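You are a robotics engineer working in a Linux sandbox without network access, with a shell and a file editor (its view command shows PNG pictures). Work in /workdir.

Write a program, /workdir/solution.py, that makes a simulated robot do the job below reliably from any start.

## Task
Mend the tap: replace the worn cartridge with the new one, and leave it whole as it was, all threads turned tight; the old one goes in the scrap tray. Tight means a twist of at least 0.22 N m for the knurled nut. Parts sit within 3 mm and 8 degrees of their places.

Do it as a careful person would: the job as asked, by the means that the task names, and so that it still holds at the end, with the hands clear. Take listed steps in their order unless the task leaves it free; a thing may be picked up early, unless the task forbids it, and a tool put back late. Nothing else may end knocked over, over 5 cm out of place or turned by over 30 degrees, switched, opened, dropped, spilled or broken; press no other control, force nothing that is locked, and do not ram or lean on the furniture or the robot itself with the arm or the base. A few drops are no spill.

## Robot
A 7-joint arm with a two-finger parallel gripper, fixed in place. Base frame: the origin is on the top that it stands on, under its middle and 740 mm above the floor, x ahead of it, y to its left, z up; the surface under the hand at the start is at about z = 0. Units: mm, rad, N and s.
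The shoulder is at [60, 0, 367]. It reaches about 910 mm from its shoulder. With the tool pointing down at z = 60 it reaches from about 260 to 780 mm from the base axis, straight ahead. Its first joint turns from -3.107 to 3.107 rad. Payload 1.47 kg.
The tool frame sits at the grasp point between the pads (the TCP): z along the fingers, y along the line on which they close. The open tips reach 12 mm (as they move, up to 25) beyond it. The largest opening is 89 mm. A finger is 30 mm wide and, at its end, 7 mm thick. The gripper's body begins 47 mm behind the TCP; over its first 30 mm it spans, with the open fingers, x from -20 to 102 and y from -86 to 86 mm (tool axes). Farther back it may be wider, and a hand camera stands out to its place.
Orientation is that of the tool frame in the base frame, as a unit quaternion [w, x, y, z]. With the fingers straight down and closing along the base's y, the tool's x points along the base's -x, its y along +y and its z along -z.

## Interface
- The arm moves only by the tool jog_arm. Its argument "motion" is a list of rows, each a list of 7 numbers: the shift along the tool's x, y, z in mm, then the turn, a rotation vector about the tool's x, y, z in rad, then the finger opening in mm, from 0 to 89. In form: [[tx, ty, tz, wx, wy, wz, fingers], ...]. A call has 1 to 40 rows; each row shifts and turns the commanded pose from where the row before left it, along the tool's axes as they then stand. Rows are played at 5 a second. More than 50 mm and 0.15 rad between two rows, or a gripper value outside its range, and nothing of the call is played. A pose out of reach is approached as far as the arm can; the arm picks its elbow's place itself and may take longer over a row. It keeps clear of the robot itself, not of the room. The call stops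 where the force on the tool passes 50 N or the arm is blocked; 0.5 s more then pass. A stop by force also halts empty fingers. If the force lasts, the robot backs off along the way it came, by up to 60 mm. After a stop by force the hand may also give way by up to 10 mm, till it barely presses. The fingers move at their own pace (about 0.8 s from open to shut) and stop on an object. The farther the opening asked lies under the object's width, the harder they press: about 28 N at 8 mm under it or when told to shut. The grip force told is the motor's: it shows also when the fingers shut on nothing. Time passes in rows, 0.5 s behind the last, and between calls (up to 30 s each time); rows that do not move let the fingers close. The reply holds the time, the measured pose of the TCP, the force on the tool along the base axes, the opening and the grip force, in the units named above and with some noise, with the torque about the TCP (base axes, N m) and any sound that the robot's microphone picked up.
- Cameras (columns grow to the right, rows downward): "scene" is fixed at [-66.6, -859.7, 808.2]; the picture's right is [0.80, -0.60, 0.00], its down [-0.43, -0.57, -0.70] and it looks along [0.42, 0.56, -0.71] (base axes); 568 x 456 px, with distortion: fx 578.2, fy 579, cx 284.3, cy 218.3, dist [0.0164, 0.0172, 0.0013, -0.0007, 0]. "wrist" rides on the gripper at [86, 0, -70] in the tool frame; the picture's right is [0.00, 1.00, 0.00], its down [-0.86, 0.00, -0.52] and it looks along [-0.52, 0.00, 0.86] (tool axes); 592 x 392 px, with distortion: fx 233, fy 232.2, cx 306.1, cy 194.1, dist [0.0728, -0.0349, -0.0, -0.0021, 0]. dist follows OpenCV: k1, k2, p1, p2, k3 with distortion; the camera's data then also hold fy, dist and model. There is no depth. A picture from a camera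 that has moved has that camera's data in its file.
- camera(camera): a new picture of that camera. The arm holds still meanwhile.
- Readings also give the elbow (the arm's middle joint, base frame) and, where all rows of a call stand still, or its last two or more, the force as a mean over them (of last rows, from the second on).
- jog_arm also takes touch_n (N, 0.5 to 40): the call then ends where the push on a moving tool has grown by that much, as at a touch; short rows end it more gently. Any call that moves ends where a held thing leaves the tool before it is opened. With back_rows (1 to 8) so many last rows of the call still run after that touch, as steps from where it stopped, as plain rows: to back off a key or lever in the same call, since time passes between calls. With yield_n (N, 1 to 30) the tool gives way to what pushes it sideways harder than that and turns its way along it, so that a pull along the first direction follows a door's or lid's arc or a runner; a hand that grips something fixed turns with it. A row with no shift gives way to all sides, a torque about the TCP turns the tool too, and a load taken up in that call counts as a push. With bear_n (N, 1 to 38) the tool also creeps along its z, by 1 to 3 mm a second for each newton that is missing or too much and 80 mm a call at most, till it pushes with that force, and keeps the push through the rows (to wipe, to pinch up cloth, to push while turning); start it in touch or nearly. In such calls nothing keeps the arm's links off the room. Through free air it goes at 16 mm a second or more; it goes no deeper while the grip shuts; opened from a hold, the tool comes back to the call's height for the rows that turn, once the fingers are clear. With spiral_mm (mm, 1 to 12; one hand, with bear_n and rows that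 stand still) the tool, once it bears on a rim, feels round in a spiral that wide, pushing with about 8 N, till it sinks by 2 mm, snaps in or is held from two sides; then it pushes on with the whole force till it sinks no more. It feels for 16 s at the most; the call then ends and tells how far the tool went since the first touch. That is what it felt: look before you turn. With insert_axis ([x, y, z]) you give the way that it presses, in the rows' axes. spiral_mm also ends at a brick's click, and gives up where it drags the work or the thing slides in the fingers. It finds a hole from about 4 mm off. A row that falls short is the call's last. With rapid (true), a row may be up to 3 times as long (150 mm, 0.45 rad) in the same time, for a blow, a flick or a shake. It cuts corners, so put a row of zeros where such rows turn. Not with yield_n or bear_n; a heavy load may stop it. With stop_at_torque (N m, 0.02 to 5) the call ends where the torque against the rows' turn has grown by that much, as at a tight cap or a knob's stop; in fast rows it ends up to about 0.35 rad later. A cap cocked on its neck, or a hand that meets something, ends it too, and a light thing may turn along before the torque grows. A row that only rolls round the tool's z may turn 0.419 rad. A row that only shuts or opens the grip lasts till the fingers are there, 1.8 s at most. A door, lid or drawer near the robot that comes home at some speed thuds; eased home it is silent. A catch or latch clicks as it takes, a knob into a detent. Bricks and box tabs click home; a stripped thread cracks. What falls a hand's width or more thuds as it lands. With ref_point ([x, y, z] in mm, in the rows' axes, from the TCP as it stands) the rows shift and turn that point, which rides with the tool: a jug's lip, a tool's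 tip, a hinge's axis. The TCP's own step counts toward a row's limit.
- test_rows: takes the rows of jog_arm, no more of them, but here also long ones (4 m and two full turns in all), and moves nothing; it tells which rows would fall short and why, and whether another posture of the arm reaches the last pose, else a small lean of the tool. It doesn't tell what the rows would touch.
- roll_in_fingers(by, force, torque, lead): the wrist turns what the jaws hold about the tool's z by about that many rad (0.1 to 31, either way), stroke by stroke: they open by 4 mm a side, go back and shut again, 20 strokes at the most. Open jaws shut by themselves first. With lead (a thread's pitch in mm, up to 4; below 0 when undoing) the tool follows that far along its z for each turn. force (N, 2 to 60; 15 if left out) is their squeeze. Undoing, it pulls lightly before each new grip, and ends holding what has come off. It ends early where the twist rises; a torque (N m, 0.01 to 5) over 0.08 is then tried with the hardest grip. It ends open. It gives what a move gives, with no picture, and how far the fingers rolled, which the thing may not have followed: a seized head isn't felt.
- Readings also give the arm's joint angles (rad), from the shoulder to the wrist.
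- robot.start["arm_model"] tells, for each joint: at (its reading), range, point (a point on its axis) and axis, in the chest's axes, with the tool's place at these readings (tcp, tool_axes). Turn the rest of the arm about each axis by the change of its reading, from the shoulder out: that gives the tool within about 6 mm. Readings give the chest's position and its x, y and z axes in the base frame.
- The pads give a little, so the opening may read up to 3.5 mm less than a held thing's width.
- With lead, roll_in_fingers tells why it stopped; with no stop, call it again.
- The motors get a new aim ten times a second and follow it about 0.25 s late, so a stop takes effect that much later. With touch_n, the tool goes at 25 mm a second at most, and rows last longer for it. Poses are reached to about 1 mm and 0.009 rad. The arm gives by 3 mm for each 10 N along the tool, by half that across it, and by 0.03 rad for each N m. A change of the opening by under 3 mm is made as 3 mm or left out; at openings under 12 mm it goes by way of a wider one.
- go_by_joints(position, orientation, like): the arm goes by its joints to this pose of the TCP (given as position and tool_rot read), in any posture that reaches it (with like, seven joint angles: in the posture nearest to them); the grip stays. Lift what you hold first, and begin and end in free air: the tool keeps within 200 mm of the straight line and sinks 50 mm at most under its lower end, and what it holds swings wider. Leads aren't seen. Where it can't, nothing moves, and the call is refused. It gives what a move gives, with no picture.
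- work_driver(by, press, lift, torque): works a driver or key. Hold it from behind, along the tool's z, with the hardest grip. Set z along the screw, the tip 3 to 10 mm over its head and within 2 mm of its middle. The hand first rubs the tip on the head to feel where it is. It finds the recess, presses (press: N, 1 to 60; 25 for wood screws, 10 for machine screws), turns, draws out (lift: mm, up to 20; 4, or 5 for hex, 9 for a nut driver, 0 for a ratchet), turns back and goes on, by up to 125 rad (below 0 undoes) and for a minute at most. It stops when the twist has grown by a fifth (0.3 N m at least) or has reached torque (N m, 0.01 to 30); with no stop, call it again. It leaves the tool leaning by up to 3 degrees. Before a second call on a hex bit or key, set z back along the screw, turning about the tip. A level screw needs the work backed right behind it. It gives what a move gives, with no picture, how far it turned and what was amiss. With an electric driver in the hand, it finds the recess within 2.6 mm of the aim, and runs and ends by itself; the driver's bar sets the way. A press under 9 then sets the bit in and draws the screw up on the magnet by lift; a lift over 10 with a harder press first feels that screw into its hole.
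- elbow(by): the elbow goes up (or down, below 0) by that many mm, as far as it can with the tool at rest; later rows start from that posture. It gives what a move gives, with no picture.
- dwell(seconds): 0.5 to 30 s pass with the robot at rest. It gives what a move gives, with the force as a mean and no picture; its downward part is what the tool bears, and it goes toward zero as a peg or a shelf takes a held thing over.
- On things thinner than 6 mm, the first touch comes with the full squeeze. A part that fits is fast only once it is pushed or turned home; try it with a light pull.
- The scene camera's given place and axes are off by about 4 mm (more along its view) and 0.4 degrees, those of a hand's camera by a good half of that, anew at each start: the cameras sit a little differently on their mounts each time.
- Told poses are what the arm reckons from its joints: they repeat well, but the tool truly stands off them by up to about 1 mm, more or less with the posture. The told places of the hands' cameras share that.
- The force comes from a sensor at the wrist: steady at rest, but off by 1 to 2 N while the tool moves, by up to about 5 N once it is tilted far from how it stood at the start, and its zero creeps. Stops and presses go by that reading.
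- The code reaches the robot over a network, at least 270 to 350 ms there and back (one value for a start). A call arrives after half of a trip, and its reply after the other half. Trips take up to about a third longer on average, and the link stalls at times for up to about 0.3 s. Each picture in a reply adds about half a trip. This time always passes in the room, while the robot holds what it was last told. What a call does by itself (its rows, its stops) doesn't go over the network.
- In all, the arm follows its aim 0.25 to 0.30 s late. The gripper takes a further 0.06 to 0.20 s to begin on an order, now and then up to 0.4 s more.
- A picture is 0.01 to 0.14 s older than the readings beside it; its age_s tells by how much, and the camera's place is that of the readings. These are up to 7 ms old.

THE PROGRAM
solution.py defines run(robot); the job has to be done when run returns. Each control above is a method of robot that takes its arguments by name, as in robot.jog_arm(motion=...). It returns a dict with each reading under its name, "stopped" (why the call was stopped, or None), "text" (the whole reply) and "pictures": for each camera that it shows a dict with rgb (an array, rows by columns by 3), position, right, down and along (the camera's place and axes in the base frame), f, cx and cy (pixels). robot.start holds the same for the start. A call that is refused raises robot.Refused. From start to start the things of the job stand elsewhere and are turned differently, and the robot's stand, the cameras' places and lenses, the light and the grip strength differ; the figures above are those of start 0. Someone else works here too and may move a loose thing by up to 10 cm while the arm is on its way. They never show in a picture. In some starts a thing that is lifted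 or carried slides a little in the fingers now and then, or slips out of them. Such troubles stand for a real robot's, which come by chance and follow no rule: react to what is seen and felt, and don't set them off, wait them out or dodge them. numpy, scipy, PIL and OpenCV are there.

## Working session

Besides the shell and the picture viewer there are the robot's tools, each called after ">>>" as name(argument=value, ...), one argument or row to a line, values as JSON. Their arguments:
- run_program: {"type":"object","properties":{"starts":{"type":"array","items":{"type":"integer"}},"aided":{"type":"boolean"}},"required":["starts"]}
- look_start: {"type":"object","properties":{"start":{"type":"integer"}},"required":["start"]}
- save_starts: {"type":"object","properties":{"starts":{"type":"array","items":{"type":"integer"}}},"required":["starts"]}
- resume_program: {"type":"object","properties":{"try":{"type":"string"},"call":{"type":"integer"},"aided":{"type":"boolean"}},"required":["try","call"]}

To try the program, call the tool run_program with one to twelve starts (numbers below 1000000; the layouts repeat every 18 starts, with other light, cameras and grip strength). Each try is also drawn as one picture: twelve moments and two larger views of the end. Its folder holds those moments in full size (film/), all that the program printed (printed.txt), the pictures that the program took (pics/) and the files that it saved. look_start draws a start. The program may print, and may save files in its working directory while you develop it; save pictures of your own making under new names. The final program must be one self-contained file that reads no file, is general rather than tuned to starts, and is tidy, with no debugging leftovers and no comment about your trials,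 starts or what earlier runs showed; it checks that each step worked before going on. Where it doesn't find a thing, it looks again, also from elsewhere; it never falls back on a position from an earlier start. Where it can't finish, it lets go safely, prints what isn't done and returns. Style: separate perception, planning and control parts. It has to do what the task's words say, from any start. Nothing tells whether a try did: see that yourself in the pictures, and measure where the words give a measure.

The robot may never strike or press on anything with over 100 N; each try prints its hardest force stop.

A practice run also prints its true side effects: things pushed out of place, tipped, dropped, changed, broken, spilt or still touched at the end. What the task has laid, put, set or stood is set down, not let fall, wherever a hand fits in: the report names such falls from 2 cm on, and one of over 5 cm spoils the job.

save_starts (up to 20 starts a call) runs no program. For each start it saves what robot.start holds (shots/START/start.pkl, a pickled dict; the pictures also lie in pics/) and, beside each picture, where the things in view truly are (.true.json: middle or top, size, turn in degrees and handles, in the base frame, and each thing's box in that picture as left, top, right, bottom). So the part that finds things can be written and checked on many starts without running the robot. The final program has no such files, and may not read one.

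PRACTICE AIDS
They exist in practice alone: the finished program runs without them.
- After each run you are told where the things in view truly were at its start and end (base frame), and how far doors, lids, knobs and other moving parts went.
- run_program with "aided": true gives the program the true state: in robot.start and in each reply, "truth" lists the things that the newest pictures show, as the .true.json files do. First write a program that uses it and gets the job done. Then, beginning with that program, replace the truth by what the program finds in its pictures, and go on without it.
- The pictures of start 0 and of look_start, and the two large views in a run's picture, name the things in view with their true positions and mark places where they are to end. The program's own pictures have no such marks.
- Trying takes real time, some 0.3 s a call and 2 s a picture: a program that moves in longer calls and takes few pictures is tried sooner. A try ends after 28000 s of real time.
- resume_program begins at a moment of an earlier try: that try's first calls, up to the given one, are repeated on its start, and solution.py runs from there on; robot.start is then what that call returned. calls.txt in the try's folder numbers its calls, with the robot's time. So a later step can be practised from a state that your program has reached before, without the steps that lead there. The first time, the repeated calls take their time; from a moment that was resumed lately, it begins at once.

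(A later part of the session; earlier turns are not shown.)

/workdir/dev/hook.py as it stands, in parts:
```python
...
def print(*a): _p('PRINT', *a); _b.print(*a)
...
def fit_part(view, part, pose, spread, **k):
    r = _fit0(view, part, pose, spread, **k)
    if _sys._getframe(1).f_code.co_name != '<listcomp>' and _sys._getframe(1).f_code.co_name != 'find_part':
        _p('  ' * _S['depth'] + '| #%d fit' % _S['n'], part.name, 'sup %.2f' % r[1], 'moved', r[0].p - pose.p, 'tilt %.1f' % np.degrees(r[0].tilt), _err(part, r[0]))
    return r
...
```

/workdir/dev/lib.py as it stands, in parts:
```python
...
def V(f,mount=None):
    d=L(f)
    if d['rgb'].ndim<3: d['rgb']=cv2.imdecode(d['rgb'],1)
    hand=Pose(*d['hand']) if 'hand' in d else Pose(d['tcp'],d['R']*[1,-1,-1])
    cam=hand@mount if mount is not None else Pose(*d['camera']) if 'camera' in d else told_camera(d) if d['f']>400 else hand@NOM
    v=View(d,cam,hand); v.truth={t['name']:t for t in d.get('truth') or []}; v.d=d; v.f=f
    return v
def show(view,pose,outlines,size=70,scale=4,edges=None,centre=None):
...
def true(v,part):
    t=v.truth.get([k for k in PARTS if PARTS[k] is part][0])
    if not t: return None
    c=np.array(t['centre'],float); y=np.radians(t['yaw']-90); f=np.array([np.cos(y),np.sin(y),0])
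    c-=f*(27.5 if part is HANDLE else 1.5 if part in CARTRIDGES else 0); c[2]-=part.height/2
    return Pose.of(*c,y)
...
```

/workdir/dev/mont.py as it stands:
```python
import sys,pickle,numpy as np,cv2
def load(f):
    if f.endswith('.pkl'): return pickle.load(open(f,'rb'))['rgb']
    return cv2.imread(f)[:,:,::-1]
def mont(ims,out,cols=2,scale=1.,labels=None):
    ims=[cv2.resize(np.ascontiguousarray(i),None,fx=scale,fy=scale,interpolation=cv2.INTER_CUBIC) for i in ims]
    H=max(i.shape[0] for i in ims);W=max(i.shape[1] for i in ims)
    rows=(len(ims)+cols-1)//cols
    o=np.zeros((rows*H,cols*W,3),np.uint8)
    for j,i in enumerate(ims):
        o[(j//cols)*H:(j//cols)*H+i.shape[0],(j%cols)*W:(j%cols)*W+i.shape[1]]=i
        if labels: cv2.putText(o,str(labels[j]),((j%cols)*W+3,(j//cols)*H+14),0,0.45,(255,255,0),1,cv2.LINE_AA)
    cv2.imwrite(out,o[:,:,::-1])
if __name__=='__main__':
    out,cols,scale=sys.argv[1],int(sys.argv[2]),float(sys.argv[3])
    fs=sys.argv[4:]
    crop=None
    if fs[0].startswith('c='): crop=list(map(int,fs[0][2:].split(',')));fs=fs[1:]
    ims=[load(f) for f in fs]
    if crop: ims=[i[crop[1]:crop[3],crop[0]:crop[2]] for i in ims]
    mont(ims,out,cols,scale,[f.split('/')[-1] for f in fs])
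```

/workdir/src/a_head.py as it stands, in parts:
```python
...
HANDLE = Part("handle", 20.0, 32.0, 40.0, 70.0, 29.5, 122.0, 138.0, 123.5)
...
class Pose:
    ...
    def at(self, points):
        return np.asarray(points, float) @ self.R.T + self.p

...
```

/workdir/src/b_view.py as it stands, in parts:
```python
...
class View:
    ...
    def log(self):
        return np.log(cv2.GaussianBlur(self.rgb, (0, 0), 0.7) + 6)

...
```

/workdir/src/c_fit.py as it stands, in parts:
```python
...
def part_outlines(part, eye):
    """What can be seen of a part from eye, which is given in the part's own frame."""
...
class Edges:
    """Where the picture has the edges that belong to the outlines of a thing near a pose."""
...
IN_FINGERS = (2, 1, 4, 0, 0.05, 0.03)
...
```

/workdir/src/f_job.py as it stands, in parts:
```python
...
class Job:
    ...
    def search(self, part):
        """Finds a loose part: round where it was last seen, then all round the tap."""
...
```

```bash
cd /workdir; for s in 1 3 15; do echo == $s; grep -B9 -A1 "left the tool.*\] \(0\|1\|2\)[0-9]*\.[0-9]$\|RAISED Dropped" runs/025_start$s/log.txt | grep -v "RAISED\|PRINT\|find new\|-> True\|spot t" | cut -c1-150 | sed 's/^ *//' | head -42; done
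```

```text
== 1
reach_round t=279 worn cartridge 
travel t=281 [ 199.6 -325.5  189. ] y60 p-0 r-2.2
note_grip t=289 worn cartridge [ 199.6 -325.9   72. ] y90 p-0 r-2.7
| #17 fit worn cartridge sup 0.24 moved [-0.5 -0.7  0. ] tilt 0.0 err [-1.7 -1.  -0. ] 0deg tilt 0
| #17 fit worn cartridge sup 0.39 moved [1.  1.9 1.4] tilt 2.1 err [ 1.3 -1.   1.4] 0deg tilt 0
held [ -0.1  -0.1 -62.3] y30 p-0 r2.6 gap 23.6
choose t=297 
-> [ 376.9 -213.6   66.3] y-30 p0 r-0.1
travel t=297 [ 376.9 -213.6  150. ] y-30 p0 r-0.1
| stop: stopped in row 11: the held thing left the tool [ 340.3 -250.   178.9] [ 0.  -0.6 -0.2] 0.0
== 3
| #28 fit new cartridge sup 0.76 moved [ 0.4 -0.5  0. ] tilt 0.0 err [ 0.6  0.5 -0. ] 0deg tilt 0
| #29 fit new cartridge sup 0.79 moved [ 0.1 -0.1 -0. ] tilt 0.0 err [ 0.6  0.7 -0. ] 0deg tilt 0
| #30 fit new cartridge sup 0.71 moved [-0.3  0.1  0. ] tilt 0.0 err [ 0.7  0.4 -0. ] 0deg tilt 0
note_grip t=362 new cartridge [ 141.5 -285.4   -0. ] y-16 p0 r-1.0
| #31 fit new cartridge sup 0.50 moved [ 0.3  0.1 -0. ] tilt 0.0 err [ 0.4  0.4 -0. ] 0deg tilt 0
| #31 fit new cartridge sup 0.53 moved [ 0.2  0.6 -0.8] tilt 0.4 err [-0.1  0.3 -0.8] 0deg tilt 0
held [ -0.8   0.2 -62.6] y105 p-0 r1.3 gap 23.7
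travel t=368 [ 402.  -325.5  179.6] y-15 p-0 r-0.5
| stop: stopped in row 11: the held thing left the tool [ 238.8 -325.1  180.2] [-0.2  0.2 -0.3] 0.0
| heard: thud
== 15
| #7 fit handle sup 0.64 moved [-1.3 -0.5  0. ] tilt 0.0 err [-0.2 -1.   0. ] -0deg tilt 0
| #7 fit handle sup 0.75 moved [ 0.2 -0.4  1.1] tilt 0.5 err [ 1.4 -0.9  1.1] -1deg tilt 0
held [  0.   -0.1 -29.5] y180 p0 r0.0 gap 39.7
| heard: pop
lift_clear t=45
park t=47
choose t=47 
-> [186.6 499.6  29.5] y90 p0 r-0.2
travel t=47 [186.6 499.6 150. ] y90 p0 r-0.2
| stop: stopped in row 5: the held thing left the tool [285.9 503.3 200.1] [ 0.2 -0.7 -0.5] 2.9
--
held [  0.   -0.  -27.1] y90 p0 r1.6 gap 52.5
| #24 fit dome cover sup 0.73 moved [ 0.5 -0.6 -0. ] tilt 0.0 err [-1.1 -1.6  0. ] -0deg tilt 0
| heard: pop
lift_clear t=156
park t=158
choose t=158 
-> [186.1 499.3  27.1] y90 p-0 r-0.2
travel t=158 [186.1 499.3 150. ] y90 p-0 r-0.2
set_down t=162 [186.1 499.3  27.1] y90 p-0 r-0.2
| stop: stopped in row 19: the held thing left the tool [186.3 499.4  57.5] [-0.2 -0.3 -0.2] 26.7
--
scrap t=324
take_from_tap t=324 worn cartridge 
reach_round t=324 worn cartridge 
travel t=326 [326.1 499.4 189. ] y60 p-0 r0.0
note_grip t=337 worn cartridge [326.7 499.4  72. ] y180 p-0 r-2.1
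| #31 fit worn cartridge sup 0.35 moved [-0.1  0.2  0. ] tilt 0.0 err [ 0.2 -0.9  0. ] -0deg tilt 0
| #31 fit worn cartridge sup 0.35 moved [1.3 2.6 1.3] tilt 2.3 err [ 3.  -1.   1.3] -0deg tilt 0
held [  0.5  -0.1 -61.6] y120 p0 r1.0 gap 23.5
| stop: stopped in row 8: the held thing left the tool [325.8 499.3 157. ] [ 0.  -0.5 -0.9] 12.5
--
| #57 fit dome cover sup 0.76 moved [0.  0.1 0. ] tilt 0.5 err [ 0.8 -1.1  0.1] 176deg tilt 0
sink t=610 dome cover
| stop: stopped in row 32: TOUCH [326.6 500.8 117.8] [ 0.  -0.5  0.3] 52.8
check_hold t=618
| #58 fit dome cover sup 0.73 moved [-0.3 -0.7 -0.4] tilt 0.4 err [ 0.3 -1.  -0. ] 176deg tilt 0
-> [326.2 500.2  91.2] y-105 p0 r2.9
| stop: stopped in row 8: TOUCH [326.7 499.7 143.7] [ 0.5 -0.5  0.1] 28.1
press t=627 24
| heard: snap
| stop: stopped in row 2: the held thing left the tool [326.  499.4 148.8] [ 0.6 -0.4 -0.9] 28.7
```

View /workdir/runs/025_start1/film.png

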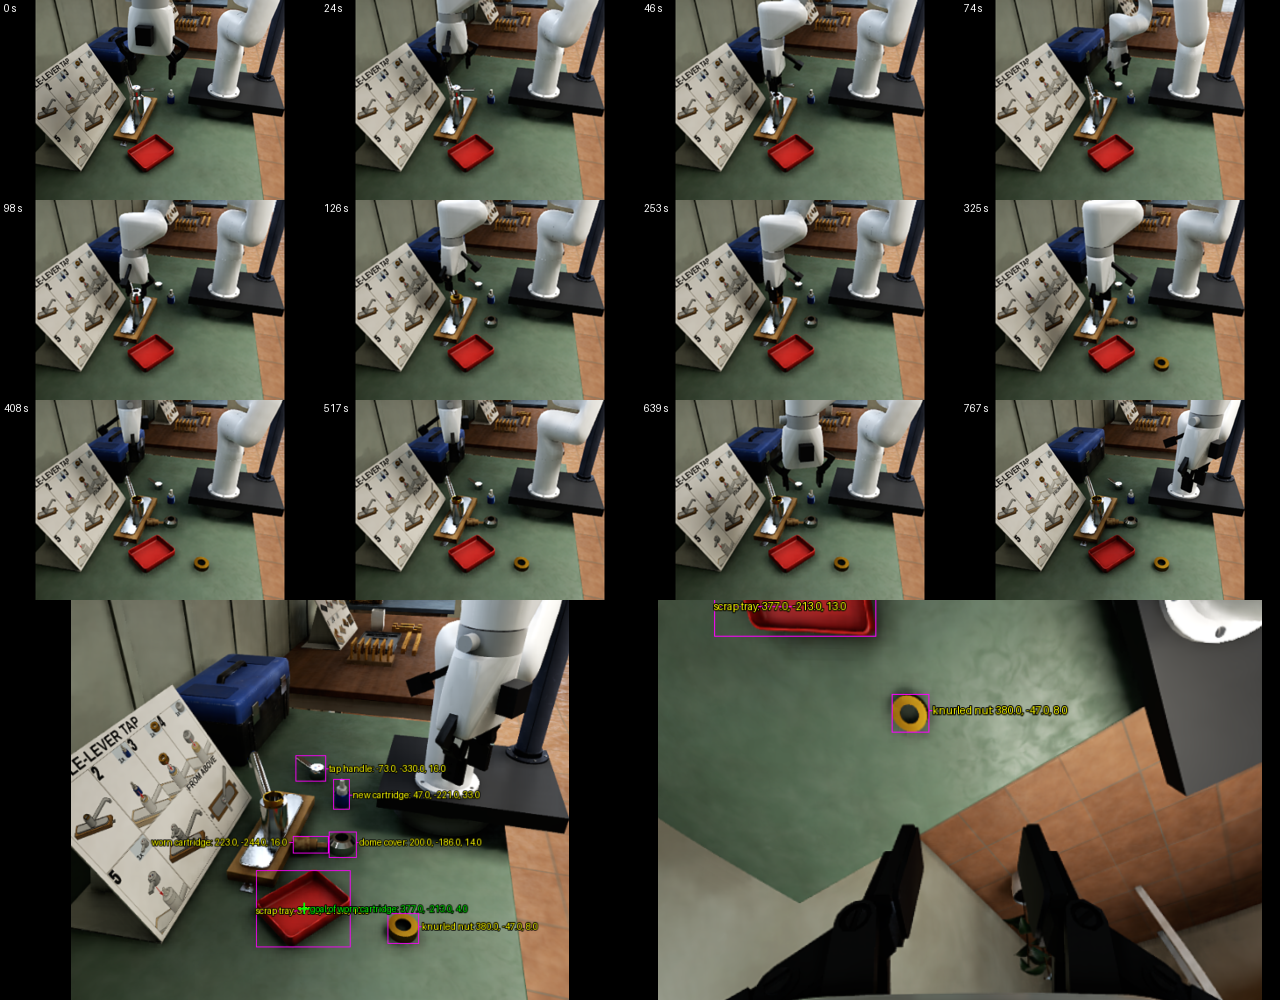

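```bash
cd /workdir; cat > dev/t13.py <<'E'
import re,glob,sys,collections,numpy as np
np.set_printoptions(precision=1,suppress=True)
D=collections.defaultdict(list)
for f in glob.glob('runs/%s/log.txt'%sys.argv[1]):
    ctx=''; 
    for l in open(f):
        m=re.match(r'\s*(\w+) t=',l)
        if m: ctx=m.group(1); k=0
        m=re.search(r'fit (.*) sup (\S+) moved \[(.*?)\] tilt (\S+) err \[(.*?)\] (\S+)deg tilt (\S+)',l)
        if m and float(m.group(7))<2:
            k+=1; D[m.group(1),ctx,k if ctx in('note_grip','close_in') else 0].append([float(m.group(2)),float(m.group(4)),*map(float,m.group(5).split())])
for k in sorted(D):
    a=np.array(D[k]); print(k,len(a),'sup min %.2f med %.2f'%(a[:,0].min(),np.median(a[:,0])),'tilt med %.1f max %.1f'%(np.median(a[:,1]),a[:,1].max()),'err',np.median(a[:,2:],0),'sd',a[:,2:].std(0))
E
python3 dev/t13.py '025_*'; python3 - <<'E'
exec(open('dev/lib.py').read())
ims=[]
for f in sorted(glob.glob('runs/025_start1[26]/*.pkl'))+sorted(glob.glob('runs/024_start2/*.pkl')):
    v=V(f)
    if v.d['holding']=='handle' and 'note_grip' in f:
        p=true(v,HANDLE); q,s=fit_part(v,HANDLE,p,IN_FINGERS); ol=part_outlines(HANDLE,0)
        ims.append(show(v,q,ol,105,2,Edges(v,q,ol,1.5),centre=q.at([40,0,28])))
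mont(ims[:4]+ims[-1:],'/tmp/m.png',5,0.9)
E
```

```text
('dome cover', 'check_hold', 0) 17 sup min 0.11 med 0.78 tilt med 0.5 max 2.2 err [ 0.3 -0.1  0.1] sd [0.7 0.6 1.4]
('dome cover', 'close_in', 1) 4 sup min 0.74 med 0.91 tilt med 0.0 max 0.0 err [0.3 0.1 0. ] sd [0.2 0.3 0. ]
('dome cover', 'close_in', 2) 4 sup min 0.73 med 0.81 tilt med 0.0 max 0.0 err [ 0.3 -0.1  0. ] sd [0.1 0.2 0. ]
('dome cover', 'close_in', 3) 4 sup min 0.78 med 0.83 tilt med 0.0 max 0.0 err [ 0.1 -0.1  0. ] sd [0.2 0.3 0. ]
('dome cover', 'height_on_tap', 0) 4 sup min 0.73 med 0.80 tilt med 0.0 max 0.0 err [ 0.2 -0.2 -0.1] sd [0.4 0.3 0.3]
('dome cover', 'note_grip', 1) 10 sup min 0.57 med 0.69 tilt med 0.0 max 0.0 err [-0.2 -0.2  0. ] sd [0.6 0.6 0.3]
('dome cover', 'note_grip', 2) 10 sup min 0.70 med 0.75 tilt med 0.3 max 1.0 err [ 0.  -0.2  0.2] sd [0.7 0.7 0.5]
('dome cover', 'note_grip', 3) 6 sup min 0.54 med 0.63 tilt med 0.0 max 0.0 err [-0.2 -0.2  0. ] sd [0.8 0.7 0.4]
('handle', 'check_hold', 0) 18 sup min 0.40 med 0.74 tilt med 0.5 max 2.3 err [-0.1 -0.2 -0.6] sd [1.1 0.5 0.6]
('handle', 'close_in', 1) 5 sup min 0.39 med 0.79 tilt med 0.0 max 0.4 err [0.1 0.4 0. ] sd [0.9 0.3 0. ]
('handle', 'close_in', 2) 5 sup min 0.53 med 0.72 tilt med 0.0 max 0.4 err [0.1 0.1 0. ] sd [0.9 0.5 0. ]
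('handle', 'close_in', 3) 5 sup min 0.35 med 0.74 tilt med 0.0 max 0.4 err [-0.1  0.   0. ] sd [1.  0.5 0. ]
('handle', 'height_on_tap', 0) 4 sup min 0.65 med 0.74 tilt med 0.0 max 0.0 err [-0.2 -0.3  0.3] sd [0.3 0.4 0.3]
('handle', 'note_grip', 1) 11 sup min 0.42 med 0.75 tilt med 0.0 max 0.4 err [-0.3 -0.2  0. ] sd [1.  0.4 0. ]
('handle', 'note_grip', 2) 11 sup min 0.42 med 0.75 tilt med 0.4 max 1.8 err [-0.2 -0.2  0.1] sd [1.  0.3 0.7]
('knurled nut', 'check_hold', 0) 18 sup min 0.39 med 0.65 tilt med 0.6 max 2.8 err [-0.5 -0.2 -0.1] sd [0.5 0.4 0.5]
('knurled nut', 'close_in', 1) 5 sup min 0.47 med 0.93 tilt med 0.0 max 0.0 err [0.7 0.2 0. ] sd [0.6 0.3 0. ]
('knurled nut', 'close_in', 2) 5 sup min 0.00 med 0.83 tilt med 0.0 max 0.0 err [0.5 0.6 0. ] sd [20.6 27.   0.1]
('knurled nut', 'close_in', 3) 4 sup min 0.73 med 0.86 tilt med 0.0 max 0.0 err [0.4 0.2 0. ] sd [0.4 0.4 0. ]
('knurled nut', 'height_on_tap', 0) 5 sup min 0.26 med 0.43 tilt med 0.0 max 0.0 err [ 0.3 -0.1 -0.1] sd [0.2 0.5 0.2]
('knurled nut', 'note_grip', 1) 8 sup min 0.52 med 0.64 tilt med 0.0 max 0.0 err [-0.1 -0.2  0. ] sd [0.5 0.5 0.2]
('knurled nut', 'note_grip', 2) 8 sup min 0.50 med 0.68 tilt med 0.7 max 2.7 err [-0.7 -0.2 -0.3] sd [0.4 0.4 0.3]
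('knurled nut', 'travel', 0) 4 sup min 0.33 med 0.42 tilt med 0.0 max 0.0 err [-0.4  0.2 -0.2] sd [0.5 0.6 0.3]
('new cartridge', 'check_hold', 0) 16 sup min 0.43 med 0.61 tilt med 0.9 max 6.2 err [-0.5  0.3 -0.6] sd [1.3 0.5 1.2]
('new cartridge', 'close_in', 1) 8 sup min 0.71 med 0.81 tilt med 0.0 max 0.0 err [-0.2  0.   0. ] sd [0.5 0.4 0.1]
('new cartridge', 'close_in', 2) 8 sup min 0.68 med 0.78 tilt med 0.0 max 0.0 err [-0.2  0.2  0. ] sd [0.5 0.5 0.1]
('new cartridge', 'close_in', 3) 8 sup min 0.53 med 0.70 tilt med 0.0 max 0.0 err [-0.5  0.2  0. ] sd [0.5 0.5 0.1]
('new cartridge', 'note_grip', 1) 8 sup min 0.37 med 0.59 tilt med 0.0 max 0.0 err [-0.6  0.1  0. ] sd [0.6 0.4 0.1]
('new cartridge', 'note_grip', 2) 8 sup min 0.44 med 0.66 tilt med 0.7 max 1.2 err [-0.5  0.1 -0.1] sd [0.6 0.4 0.7]
('worn cartridge', 'check_hold', 0) 4 sup min 0.14 med 0.19 tilt med 1.1 max 2.2 err [0.7 0.7 0.5] sd [1.8 0.6 1.1]
('worn cartridge', 'note_grip', 1) 7 sup min 0.20 med 0.24 tilt med 0.0 max 0.0 err [ 0.  -0.3  0. ] sd [1.  0.6 0. ]
('worn cartridge', 'note_grip', 2) 7 sup min 0.24 med 0.37 tilt med 2.1 max 2.8 err [ 2.1 -0.3  1. ] sd [1.1 0.6 0.3]
('worn cartridge', 'retrieve', 0) 3 sup min 0.12 med 0.32 tilt med 4.5 max 5.7 err [ 5.  -3.3 33. ] sd [ 1.5  1.4 20.1]
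```

View /tmp/m.png

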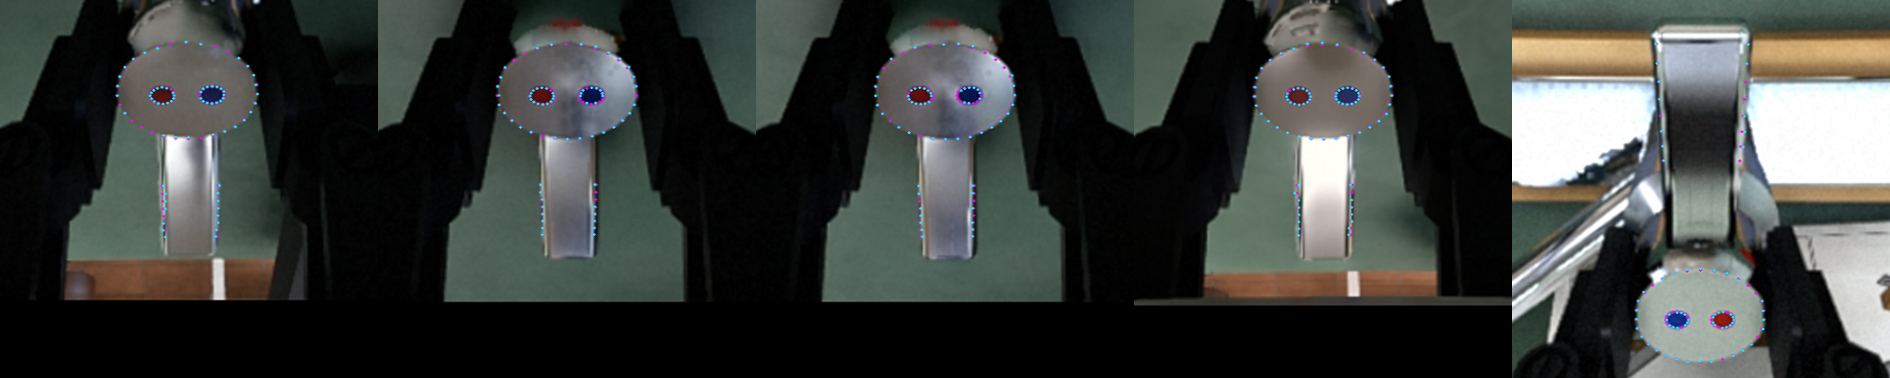

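```bash
cd /workdir; ls; wc -l src/*; cat mk.sh; cat src/a_head.py src/b_view.py
```

```text
dev
mk.sh
pics
runs
shots
solution.py
src
start0
  109 src/a_head.py
  142 src/b_view.py
  231 src/c_fit.py
  305 src/d_plan.py
  137 src/e_arm.py
  457 src/f_job.py
 1381 total
#!/bin/sh
cd /workdir; cat src/a_head.py src/b_view.py src/c_fit.py src/d_plan.py src/e_arm.py src/f_job.py "$@" > solution.py; python3 -c "import ast;ast.parse(open('solution.py').read())"; python3 -m pyflakes solution.py 2>/dev/null | head
"""Mend a single-lever tap: swap the worn cartridge for the new one.

Perception finds the tap, the tray and the loose parts, planning chooses places and hand
poses, control moves the arm, and Job strings the steps together and checks each of them.
Lengths are in mm, angles in rad, forces in N, all in the base frame unless said otherwise.
"""
from dataclasses import dataclass, replace
from functools import cached_property

import cv2
import numpy as np
from scipy import ndimage
from scipy.optimize import least_squares
from scipy.signal import fftconvolve
from scipy.spatial.transform import Rotation

# ======================================================================================
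# The things of the job
# ======================================================================================

UP = np.array([0.0, 0.0, 1.0])
BOARD_HALF = np.array([44.6, 139.6])    # along and across the lever
BOARD_TOP = 21.4
SPOUT_YAW = np.radians(120)             # from the lever
SPOUT_LINE = [[0, 0, 52], [170, 0, 122], [190, 0, 112], [197, 0, 92]]
TRAY_HALF = np.array([65.0, 50.0])
TRAY_FLOOR, TRAY_RIM = 4.0, 25.0
THREAD_PITCH = 1.5
NUT_TORQUE = 0.33                       # N m; tight is 0.22 or more
DOT_OFFSET, DOT_HEIGHT = 6.0, 28.2      # the blue and the red dot on the handle


@dataclass(frozen=True)
class Part:
    name: str
    radius: float       # of its foot
    height: float
    width: float        # where the fingers take it
    opening: float      # of the fingers before they take it
    hold: float         # height of the TCP over its foot when it is held
    home: float         # height of its foot on the whole tap
    entry: float        # height of its foot where it first meets the tap
    rest: float         # height of its foot when it is put on, but not yet pressed or screwed home


HANDLE = Part("handle", 20.0, 32.0, 40.0, 70.0, 29.5, 122.0, 138.0, 123.5)
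DOME = Part("dome cover", 26.5, 28.0, 53.0, 80.0, 27.0, 90.0, 110.0, 91.5)
NUT = Part("knurled nut", 23.0, 16.0, 46.0, 72.0, 26.5, 92.0, 108.0, 96.7)
WORN = Part("worn cartridge", 16.5, 66.0, 24.0, 50.0, 62.0, 72.0, 102.0, 72.0)
NEW = replace(WORN, name="new cartridge")
CARTRIDGES = (WORN, NEW)


def wrap(angle):
    return (angle + np.pi) % (2 * np.pi) - np.pi


def turn_z(angle):
    return Rotation.from_rotvec([0, 0, angle]).as_matrix()


def turn_y(angle):
    return Rotation.from_rotvec([0, angle, 0]).as_matrix()


@dataclass(frozen=True, eq=False)
class Pose:
    """A frame.

    A part's origin is the middle of its foot, z its axis, and x runs along its lever or lug.
    The hand's origin is the TCP, x points to its camera and z from the fingers to the wrist.
    """
    p: np.ndarray
    R: np.ndarray

    @staticmethod
    def of(x, y, z, yaw=0.0, pitch=0.0):
        return Pose(np.array([x, y, z], float), turn_z(yaw) @ turn_y(pitch))

    @property
    def yaw(self):
        return np.arctan2(-self.R[0, 1], self.R[1, 1])

    @property
    def pitch(self):
        return np.arctan2(-self.R[2, 0], self.R[2, 2])

    @property
    def tilt(self):
        return np.arccos(np.clip(self.R[2, 2], -1, 1))

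    def at(self, points):
        return np.asarray(points, float) @ self.R.T + self.p

    def local(self, points):
        return (np.asarray(points, float) - self.p) @ self.R

    def __matmul__(self, other):
        return Pose(self.at(other.p), self.R @ other.R)

    def inverse(self):
        return Pose(-self.p @ self.R, self.R.T)

    def shifted(self, shift):
        return Pose(self.p + shift, self.R)

    def nudged(self, change):
        """Shifted by change[:3] and turned by change[3:], both in its own axes."""
        return self @ Pose(np.asarray(change[:3], float), Rotation.from_rotvec(change[3:]).as_matrix())


# ======================================================================================
# Perception
# ======================================================================================

def told_camera(picture):
    axes = np.column_stack([picture["right"], picture["down"], picture["along"]])
    return Pose(np.array(picture["position"], float), Rotation.from_matrix(axes).as_matrix())


class View:
    """One picture with its camera, and the hand that carried it, if any."""

    def __init__(self, picture, camera, hand=None):
        self.rgb = np.asarray(picture["rgb"], np.float32)
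        self.camera, self.hand = camera, hand
        self.focal = np.array([picture["f"], picture.get("fy", picture["f"])], float)
        self.centre = np.array([picture["cx"], picture["cy"]], float)
        self.dist = np.array(picture.get("dist", [0] * 5), float)

    def project(self, points, camera=None):
        """Pixels of points; those outside the lens's cone land far outside the picture."""
        q = (camera or self.camera).local(points)
        depth = np.maximum(q[..., 2], 1e-3)
        x, y = q[..., 0] / depth, q[..., 1] / depth
        r = np.minimum(x * x + y * y, 2.6)
        k1, k2, p1, p2, k3 = self.dist
        gain = 1 + r * (k1 + r * (k2 + r * k3))
        inside = r < 2.6
        u = x * gain + inside * (2 * p1 * x * y + p2 * (r + 2 * x * x))
        v = y * gain + inside * (p1 * (r + 2 * y * y) + 2 * p2 * x * y)
        return np.clip(np.stack([u, v], -1) * self.focal + self.centre, -9999, 9999)

    def rays(self, pixels):
        matrix = np.array([[self.focal[0], 0, self.centre[0]], [0, self.focal[1], self.centre[1]], [0, 0, 1]])
        flat = cv2.undistortPoints(np.asarray(pixels, float).reshape(-1, 1, 2), matrix, self.dist).reshape(-1, 2)
        rays = np.column_stack([flat, np.ones(len(flat))]) @ self.camera.R.T
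        return rays / np.linalg.norm(rays, axis=1, keepdims=True)

    def hit(self, pixels, height):
        rays = self.rays(pixels)
        return self.camera.p + rays * (height - self.camera.p[2]) / np.minimum(rays[:, 2:], -1e-3)

    def shows(self, points, border=2):
        pixels = self.project(points)
        return np.all((pixels > border) & (pixels < np.array(self.rgb.shape[1::-1]) - 1 - border), -1)

    @staticmethod
    def sample(image, pixels, outside=0.0):
        """Interpolated values of an image at a two-dimensional array of pixels."""
        pixels = pixels.astype(np.float32)
        return cv2.remap(np.asarray(image, np.float32), pixels[..., 0], pixels[..., 1], cv2.INTER_LINEAR,
                         borderValue=(outside,) * 3)

    @cached_property
    def log(self):
        return np.log(cv2.GaussianBlur(self.rgb, (0, 0), 0.7) + 6)

    @cached_property
    def grey(self):
        return np.sqrt(self.rgb.mean(-1) + 4)

    @cached_property
    def warm(self):
        """Log ratios red over green and green over blue."""
        return self.log[..., 0] - self.log[..., 1], self.log[..., 1] - self.log[..., 2]

    @cached_property
    def wood(self):
        rg, gb = self.warm
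        return (rg > 0.08) & (rg < 0.62) & (gb > 0.22)

    @cached_property
    def red(self):
        rg, gb = self.warm
        return (rg > 0.7) & (gb < 0.45 * rg)

    @cached_property
    def yellow(self):
        rg, gb = self.warm
        return gb - 2 * np.abs(rg) > 0.3

    @cached_property
    def blue(self):
        return self.log[..., 2] - self.log[..., :2].max(-1) > 0.35

    @cached_property
    def table(self):
        """Pixels that show the green table top."""
        rg, gb = (cv2.GaussianBlur(ratio, (0, 0), 1.0) for ratio in self.warm)
        green = (gb - rg) / 2
        fits = (rg < 0) & (gb > -0.1) & (self.rgb[..., 1] > 18)
        sure = green[fits & (green > 0.11)]
        if sure.size < 500:
            return np.zeros(green.shape, bool)
        mask = (fits & (green > 0.64 * np.median(sure))).astype(np.uint8)
        return cv2.morphologyEx(mask, cv2.MORPH_OPEN, np.ones((4, 4), np.uint8)) > 0


def level_grid(centre, reach, step, height):
    offsets = np.arange(-round(reach / step), round(reach / step) + 1) * step
    x, y = np.meshgrid(centre[0] + offsets, centre[1] + offsets, indexing="ij")
    return np.stack([x, y, np.full_like(x, height)], -1)


def find_rectangle(view, mask, height, half, hollow, centre, reach, step):
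    """Best place on the table for a level rectangle (with a hollow) that mask shows, and its score."""
    grid = level_grid(centre, reach, step, height)
    pixels = view.project(grid)
    seen, table = view.sample(mask, pixels), view.sample(view.table, pixels)
    offsets = level_grid((0, 0), np.hypot(*half) + 30, step, 0)
    best = (None, -np.inf)
    yaws = np.radians(np.arange(0, 180, 6))
    for _ in range(2):
        for yaw in yaws:
            local = np.abs(offsets @ turn_z(yaw))[..., :2]
            whole = np.all(local < half, -1)
            within = whole & ~np.all(local < hollow, -1)
            around = np.all(local < half + 28, -1) & ~np.all(local < half + 6, -1)
            core = np.all(local < hollow - 6, -1)
            around = around / around.sum()
            score = (fftconvolve(seen, within / within.sum() - around - 0.7 * core / max(core.sum(), 1), "same")
                     + 0.6 * fftconvolve(table, around - whole / whole.sum(), "same"))
            index = np.unravel_index(score.argmax(), score.shape)
            if score[index] > best[1]:
                best = (Pose.of(*grid[index][:2], 0, yaw), score[index])
        yaws = best[0].yaw + np.radians([-4, -2, 2, 4])
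    return best


def find_board(view, centre=(250, 0), reach=850):
    """The tap's board, roughly; the lever's side is taken to be the one toward the robot."""
    board, score = find_rectangle(view, view.wood, BOARD_TOP - 4, BOARD_HALF, BOARD_HALF - 15, centre, reach, 4.0)
    if score < 0.6:
        return None
    return board if board.R[:, 0] @ board.p < 0 else board @ Pose.of(0, 0, 0, np.pi)


def find_tray(view, centre=(250, 0), reach=850, step=5.0):
    tray, score = find_rectangle(view, view.red, 18, TRAY_HALF, np.zeros(2), centre, reach, step)
    return tray if score > 0.85 else None
```

```bash
cd /workdir; cat src/c_fit.py
```

```text
# An outline is a line on a thing across which one colour channel falls off, going outward.
CHANNELS = {"grey": (1 / 3, 1 / 3, 1 / 3), "wood": (1.0, 0.0, 0.0), "steel": (0.0, 0.0, 1.0), "red": (1.0, -0.5, -0.5),
            "blue": (-0.5, -0.5, 1.0), "yellow": (0.5, 0.5, -1.0), "brown": (1.0, -1.0, 0.0)}


@dataclass
class Outline:
    points: np.ndarray
    along: np.ndarray
    outward: np.ndarray
    channel: str
    either_way: bool = False    # the channel may also rise
    weight: float = 1.0

    def only(self, keep):
        return replace(self, points=self.points[keep], along=self.along[keep], outward=self.outward[keep])


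def circle(centre, radius, channel, count=48, inward=False, **more):
    angles = np.linspace(0, 2 * np.pi, count, endpoint=False)
    radial = np.column_stack([np.cos(angles), np.sin(angles), np.zeros(count)])
    return Outline(centre + radius * radial, np.cross(UP, radial), -radial if inward else radial, channel, **more)


def segment(start, end, outward, channel, count, **more):
    start, end = np.array(start, float), np.array(end, float)
    along = (end - start) / np.linalg.norm(end - start)
    return Outline(np.linspace(start, end, count), np.tile(along, (count, 1)), np.tile(outward, (count, 1)),
                   channel, **more)


def dot_outlines(height):
    return [circle([0, -DOT_OFFSET, height], 3.0, "red", 16, weight=1.5),
            circle([0, DOT_OFFSET, height], 3.0, "blue", 16, weight=1.5)]


def tap_outlines(eye):
    """The handle's dots, and those top edges of the board that stand out clearly from eye."""
    outlines = dot_outlines(HANDLE.home + DOT_HEIGHT)
    for axis in (0, 1):
        for sign in (-1, 1):
            outward, along = sign * np.eye(3)[axis], np.eye(3)[1 - axis]
            middle = outward * BOARD_HALF[axis] + UP * BOARD_TOP
            span = along * (BOARD_HALF[1 - axis] - 8)
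            slant = (eye - middle) @ outward / (eye[2] - BOARD_TOP)
            if not -0.01 < slant < 0.3:
                edge = segment(middle - span, middle + span, outward, "wood", 20 if axis else 40)
                outlines.append(edge.only(np.abs(edge.points[:, 1]) > 45))
    return outlines


def facing(ring, eye, low, high):
    """The arc of a circle that faces eye by between low and high, as a cosine."""
    share = ring.points[:, :2] @ eye[:2] / np.hypot(*ring.points[0, :2]) / np.hypot(*eye[:2])
    return ring.only((low <= share) & (share <= high))


def cartridge_outlines(part, eye):
    """The visible edges of the body and the collar."""
    colour = "blue" if part is NEW else "brown"
    across = np.cross(UP, eye) / np.hypot(*eye[:2])
    if np.hypot(*eye[:2]) < 0.2 * eye[2]:
        outlines = [circle([0, 0, 32], 16.5, colour)]
    else:
        outlines = [segment(side * 16.5 + 4 * UP, side * 16.5 + 28 * UP, side, colour, 8) for side in (across, -across)]
        outlines += [facing(circle([0, 0, 0.2], 16.5, colour), eye, 0.3, 1),
                     facing(circle([0, 0, 44.9], 11.7, "grey", either_way=True), eye, -0.85, -0.1)]
    if part is NEW:
        outlines.append(facing(circle([0, 0, 31.8], 12.3, colour, inward=True), eye, 0.3, 1))
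    return outlines


def part_outlines(part, eye):
    """What can be seen of a part from eye, which is given in the part's own frame."""
    if part is HANDLE:
        lever = [segment([45, y, 24], [70, y, 26], [0, np.sign(y), 0], "grey", 8, either_way=True, weight=0.5)
                 for y in (-8.5, 8.5)]
        return dot_outlines(DOT_HEIGHT) + [circle([0, 0, 28], 17.0, "grey", 32, either_way=True, weight=0.5)] + lever
    if part is DOME:
        return [circle([0, 0, 28], 12.85, "steel", inward=True), circle([0, 0, 28], 18.7, "grey", either_way=True),
                facing(circle([0, 0, 19.8], 26.8, "grey", either_way=True), eye, 0.4, 1)]
    if part is NUT:
        return [circle([0, 0, 16], 12.3, "yellow", inward=True), circle([0, 0, 15.6], 23.8, "yellow")]
    return cartridge_outlines(part, eye)


class Edges:
    """Where the picture has the edges that belong to the outlines of a thing near a pose."""

    def __init__(self, view, pose, outlines, reach):
        steps = np.arange(-reach - 1.5, reach + 1.6, 0.5)
        found = []
        for outline in outlines:
            pixels, along, outward = (view.project(pose.at(outline.points + shift))
                                      for shift in (0, 0.5 * outline.along, 0.5 * outline.outward))
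            normals = (along - pixels)[:, ::-1] * [1, -1]
            normals /= np.linalg.norm(normals, axis=1, keepdims=True) + 1e-9
            normals *= np.sign(np.sum(normals * (outward - pixels), 1))[:, None]
            profile = view.sample(view.rgb, pixels[:, None] + steps[:, None] * normals[:, None]) @ CHANNELS[outline.channel]
            fall = (profile[:, :-4] + profile[:, 1:-3] - profile[:, 3:-1] - profile[:, 4:]) / 2
            fall = np.abs(fall) if outline.either_way else fall
            offsets = steps[2:-2]
            peak = 1 + np.argmax((fall * (1 - 0.4 * (offsets / (reach + 0.5)) ** 2))[:, 1:-1], 1)
            before, top, after = (fall[np.arange(len(peak)), peak + k] for k in (-1, 0, 1))
            offset = offsets[peak] + 0.25 * np.clip((after - before) / (2 * top - before - after + 1e-6), -1, 1)
            clear = (top > 3.5) & (top >= before) & (top >= after) & view.shows(pose.at(outline.points), reach + 3)
            found.append((outline.points, pixels + offset[:, None] * normals, normals,
                          clear * np.clip(top / 15, 0, 1) * outline.weight))
        self.view = view
        self.points, self.pixels, self.normals, self.weights = map(np.concatenate, zip(*found))

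    def misses(self, pose, camera=None):
        return np.sum((self.view.project(pose.at(self.points), camera) - self.pixels) * self.normals, 1)

    def support(self, pose):
        """The share of the outlines that the picture bears out."""
        return np.mean((self.weights > 0) & (np.abs(self.misses(pose)) < 1.0))


def solve(misses, spread):
    """The change that makes the misses (in pixels) least; spread tells what change to expect."""
    spread = np.asarray(spread, float)

    def terms(scaled):
        miss = misses(scaled * spread) / 0.4
        return np.append(np.sign(miss) * np.sqrt(np.log1p(miss ** 2)), scaled)
    return least_squares(terms, np.zeros(len(spread)), method="lm", max_nfev=30 * len(spread)).x * spread


def calibrate(views, tap, mount):
    """Fits the tap's place and the camera's place on the hand to views of the whole tap."""
    for reach in (6, 4, 2, 2):
        edges = [Edges(view, tap, tap_outlines(tap.local(view.camera.p)), reach) for view in views]

        def changed(change):
            return tap @ Pose.of(*change[:2], 0, change[2]), mount.nudged(change[3:])

        def misses(change):
            pose, trial = changed(change)
            return np.concatenate([e.weights * e.misses(pose, e.view.hand @ trial) for e in edges]) / (reach / 2)
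        tap, mount = changed(solve(misses, [10, 10, 0.05, 3, 3, 5, 0.006, 0.006, 0.006]))
        for view in views:
            view.camera = view.hand @ mount
    return tap, mount, np.median([e.support(tap) for e in edges])


def find_dots(views, centre, reach, height):
    """Best place for the handle's pair of dots at a height: their middle and yaw, and a score."""
    grid = level_grid(centre, reach, 1.0, height)
    marks = []
    for view in views:
        log = view.sample(view.log, view.project(grid))
        spots = cv2.GaussianBlur(log, (0, 0), 1.3) - cv2.GaussianBlur(log, (0, 0), 5.0)
        marks.append([spots[..., 0] - spots[..., 1:].max(-1), spots[..., 2] - spots[..., :2].max(-1)])
    red, blue = np.mean(marks, 0)
    best = (None, -np.inf)
    for yaw in np.radians(np.arange(0, 360, 10)):
        dx, dy, _ = turn_z(yaw) @ [0, DOT_OFFSET, 0]
        score = np.minimum(*(cv2.warpAffine(image, np.array([[1, 0, sign * dy], [0, 1, sign * dx]]), image.shape[::-1])
                             for image, sign in ((red, 1), (blue, -1))))
        index = np.unravel_index(score.argmax(), score.shape)
        if score[index] > best[1]:
            best = (Pose.of(*grid[index], yaw), score[index])
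    return best


# How far a part may be from where it is thought to be: shifts and turns in the hand's axes.
STANDING = (4, 4, 0, 0, 0, 0.1)
ON_AXIS = (0, 0, 4, 0, 0, 0.1)
ASKEW = (3, 3, 6, 0.1, 0.1, 0.2)
IN_FINGERS = (2, 1, 4, 0, 0.05, 0.03)


def fit_part(view, part, pose, spread, reaches=(5, 2.5, 1.5)):
    """Draws a part's pose onto its edges in a view; returns the pose and how well it is borne out."""
    spread = np.array(spread, float) * [1, 1, 1, 1, 1, part is HANDLE]
    for reach in reaches:
        edges = Edges(view, pose, part_outlines(part, pose.local(view.camera.p)), reach)
        frame = Pose(pose.at(UP * part.height), view.hand.R)
        within = frame.inverse() @ pose
        change = solve(lambda c: edges.weights * edges.misses(frame.nudged(c) @ within) / max(reach / 2, 1), spread)
        pose = frame.nudged(change) @ within
    return pose, edges.support(pose)


def round_marks(view, part, centre, reach, ground):
    """A few places where the view shows the colours of a round part that stands on the ground."""
    if part is NUT:
        image, height, inside, outside = view.yellow, 16, (14, 21), (32, 40)
    elif part is DOME:
        image, height, inside, outside = view.log[..., 2], 28, (14, 17.5), (0, 10)
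    else:
        image, height, inside, outside = view.blue if part is NEW else view.wood, 18, (0, 16), (38, 46)
    grid = level_grid(centre, reach + 40, 1.5, ground + height)
    radius = np.linalg.norm(level_grid((0, 0), 48, 1.5, 0), axis=-1)
    plus, minus = ((low <= radius) & (radius <= high) for low, high in (inside, outside))
    score = fftconvolve(view.sample(image, view.project(grid)), plus / plus.sum() - minus / minus.sum(), "same")
    peaks = (score == ndimage.maximum_filter(score, 21)) & (score > 0.15) & view.shows(grid, 8)
    peaks &= np.linalg.norm(grid[..., :2] - centre[:2], axis=-1) < reach
    return [Pose.of(*point[:2], ground) for point in grid[peaks][np.argsort(-score[peaks])[:6]]]


def find_part(view, part, centre, reach, ground):
    """A part that stands on the ground within reach of centre: its pose and support, or None and 0."""
    if part is HANDLE:
        dots, score = find_dots([view], centre, reach, ground + DOT_HEIGHT)
        guesses = [dots.shifted(-UP * DOT_HEIGHT)] if score > 0.12 else []
    else:
        guesses = round_marks(view, part, centre, reach, ground)
    fits = [fit_part(view, part, guess, STANDING) for guess in guesses]
    return max(fits, key=lambda fit: fit[1], default=(None, 0.0))


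def find_lug(views, pose):
    """The new cartridge's pose with x along its lug, a white block on the blue body, and a score."""
    yaws = np.radians(np.arange(0, 360, 2))
    radial = np.column_stack([np.cos(yaws), np.sin(yaws), 0 * yaws])
    total, weights = 0.0, 0.3
    for view in views:
        points = pose.p + radial[:, None] * np.array([17.5, 18.5, 19.0, 19.0])[:, None] + np.outer([28, 28, 26, 23], UP)
        light = view.sample(view.rgb[..., 0], view.project(points)).mean(1)
        middle, sides = ndimage.uniform_filter1d(light, 5, mode="wrap"), ndimage.uniform_filter1d(light, 3, mode="wrap")
        contrast = np.log((middle + 15) / (np.maximum(np.roll(sides, 9), np.roll(sides, -9)) + 15))
        sight = view.camera.p - points[:, 0]
        distance = np.linalg.norm(sight, axis=1)
        weight = (np.sum(sight * radial, 1) / distance > -0.15) * view.shows(points[:, 0]) * (200 / distance) ** 2
        total, weights = total + weight * contrast, weights + weight
    score = total / weights
    return Pose.of(*pose.p, yaws[score.argmax()]), score.max()
```

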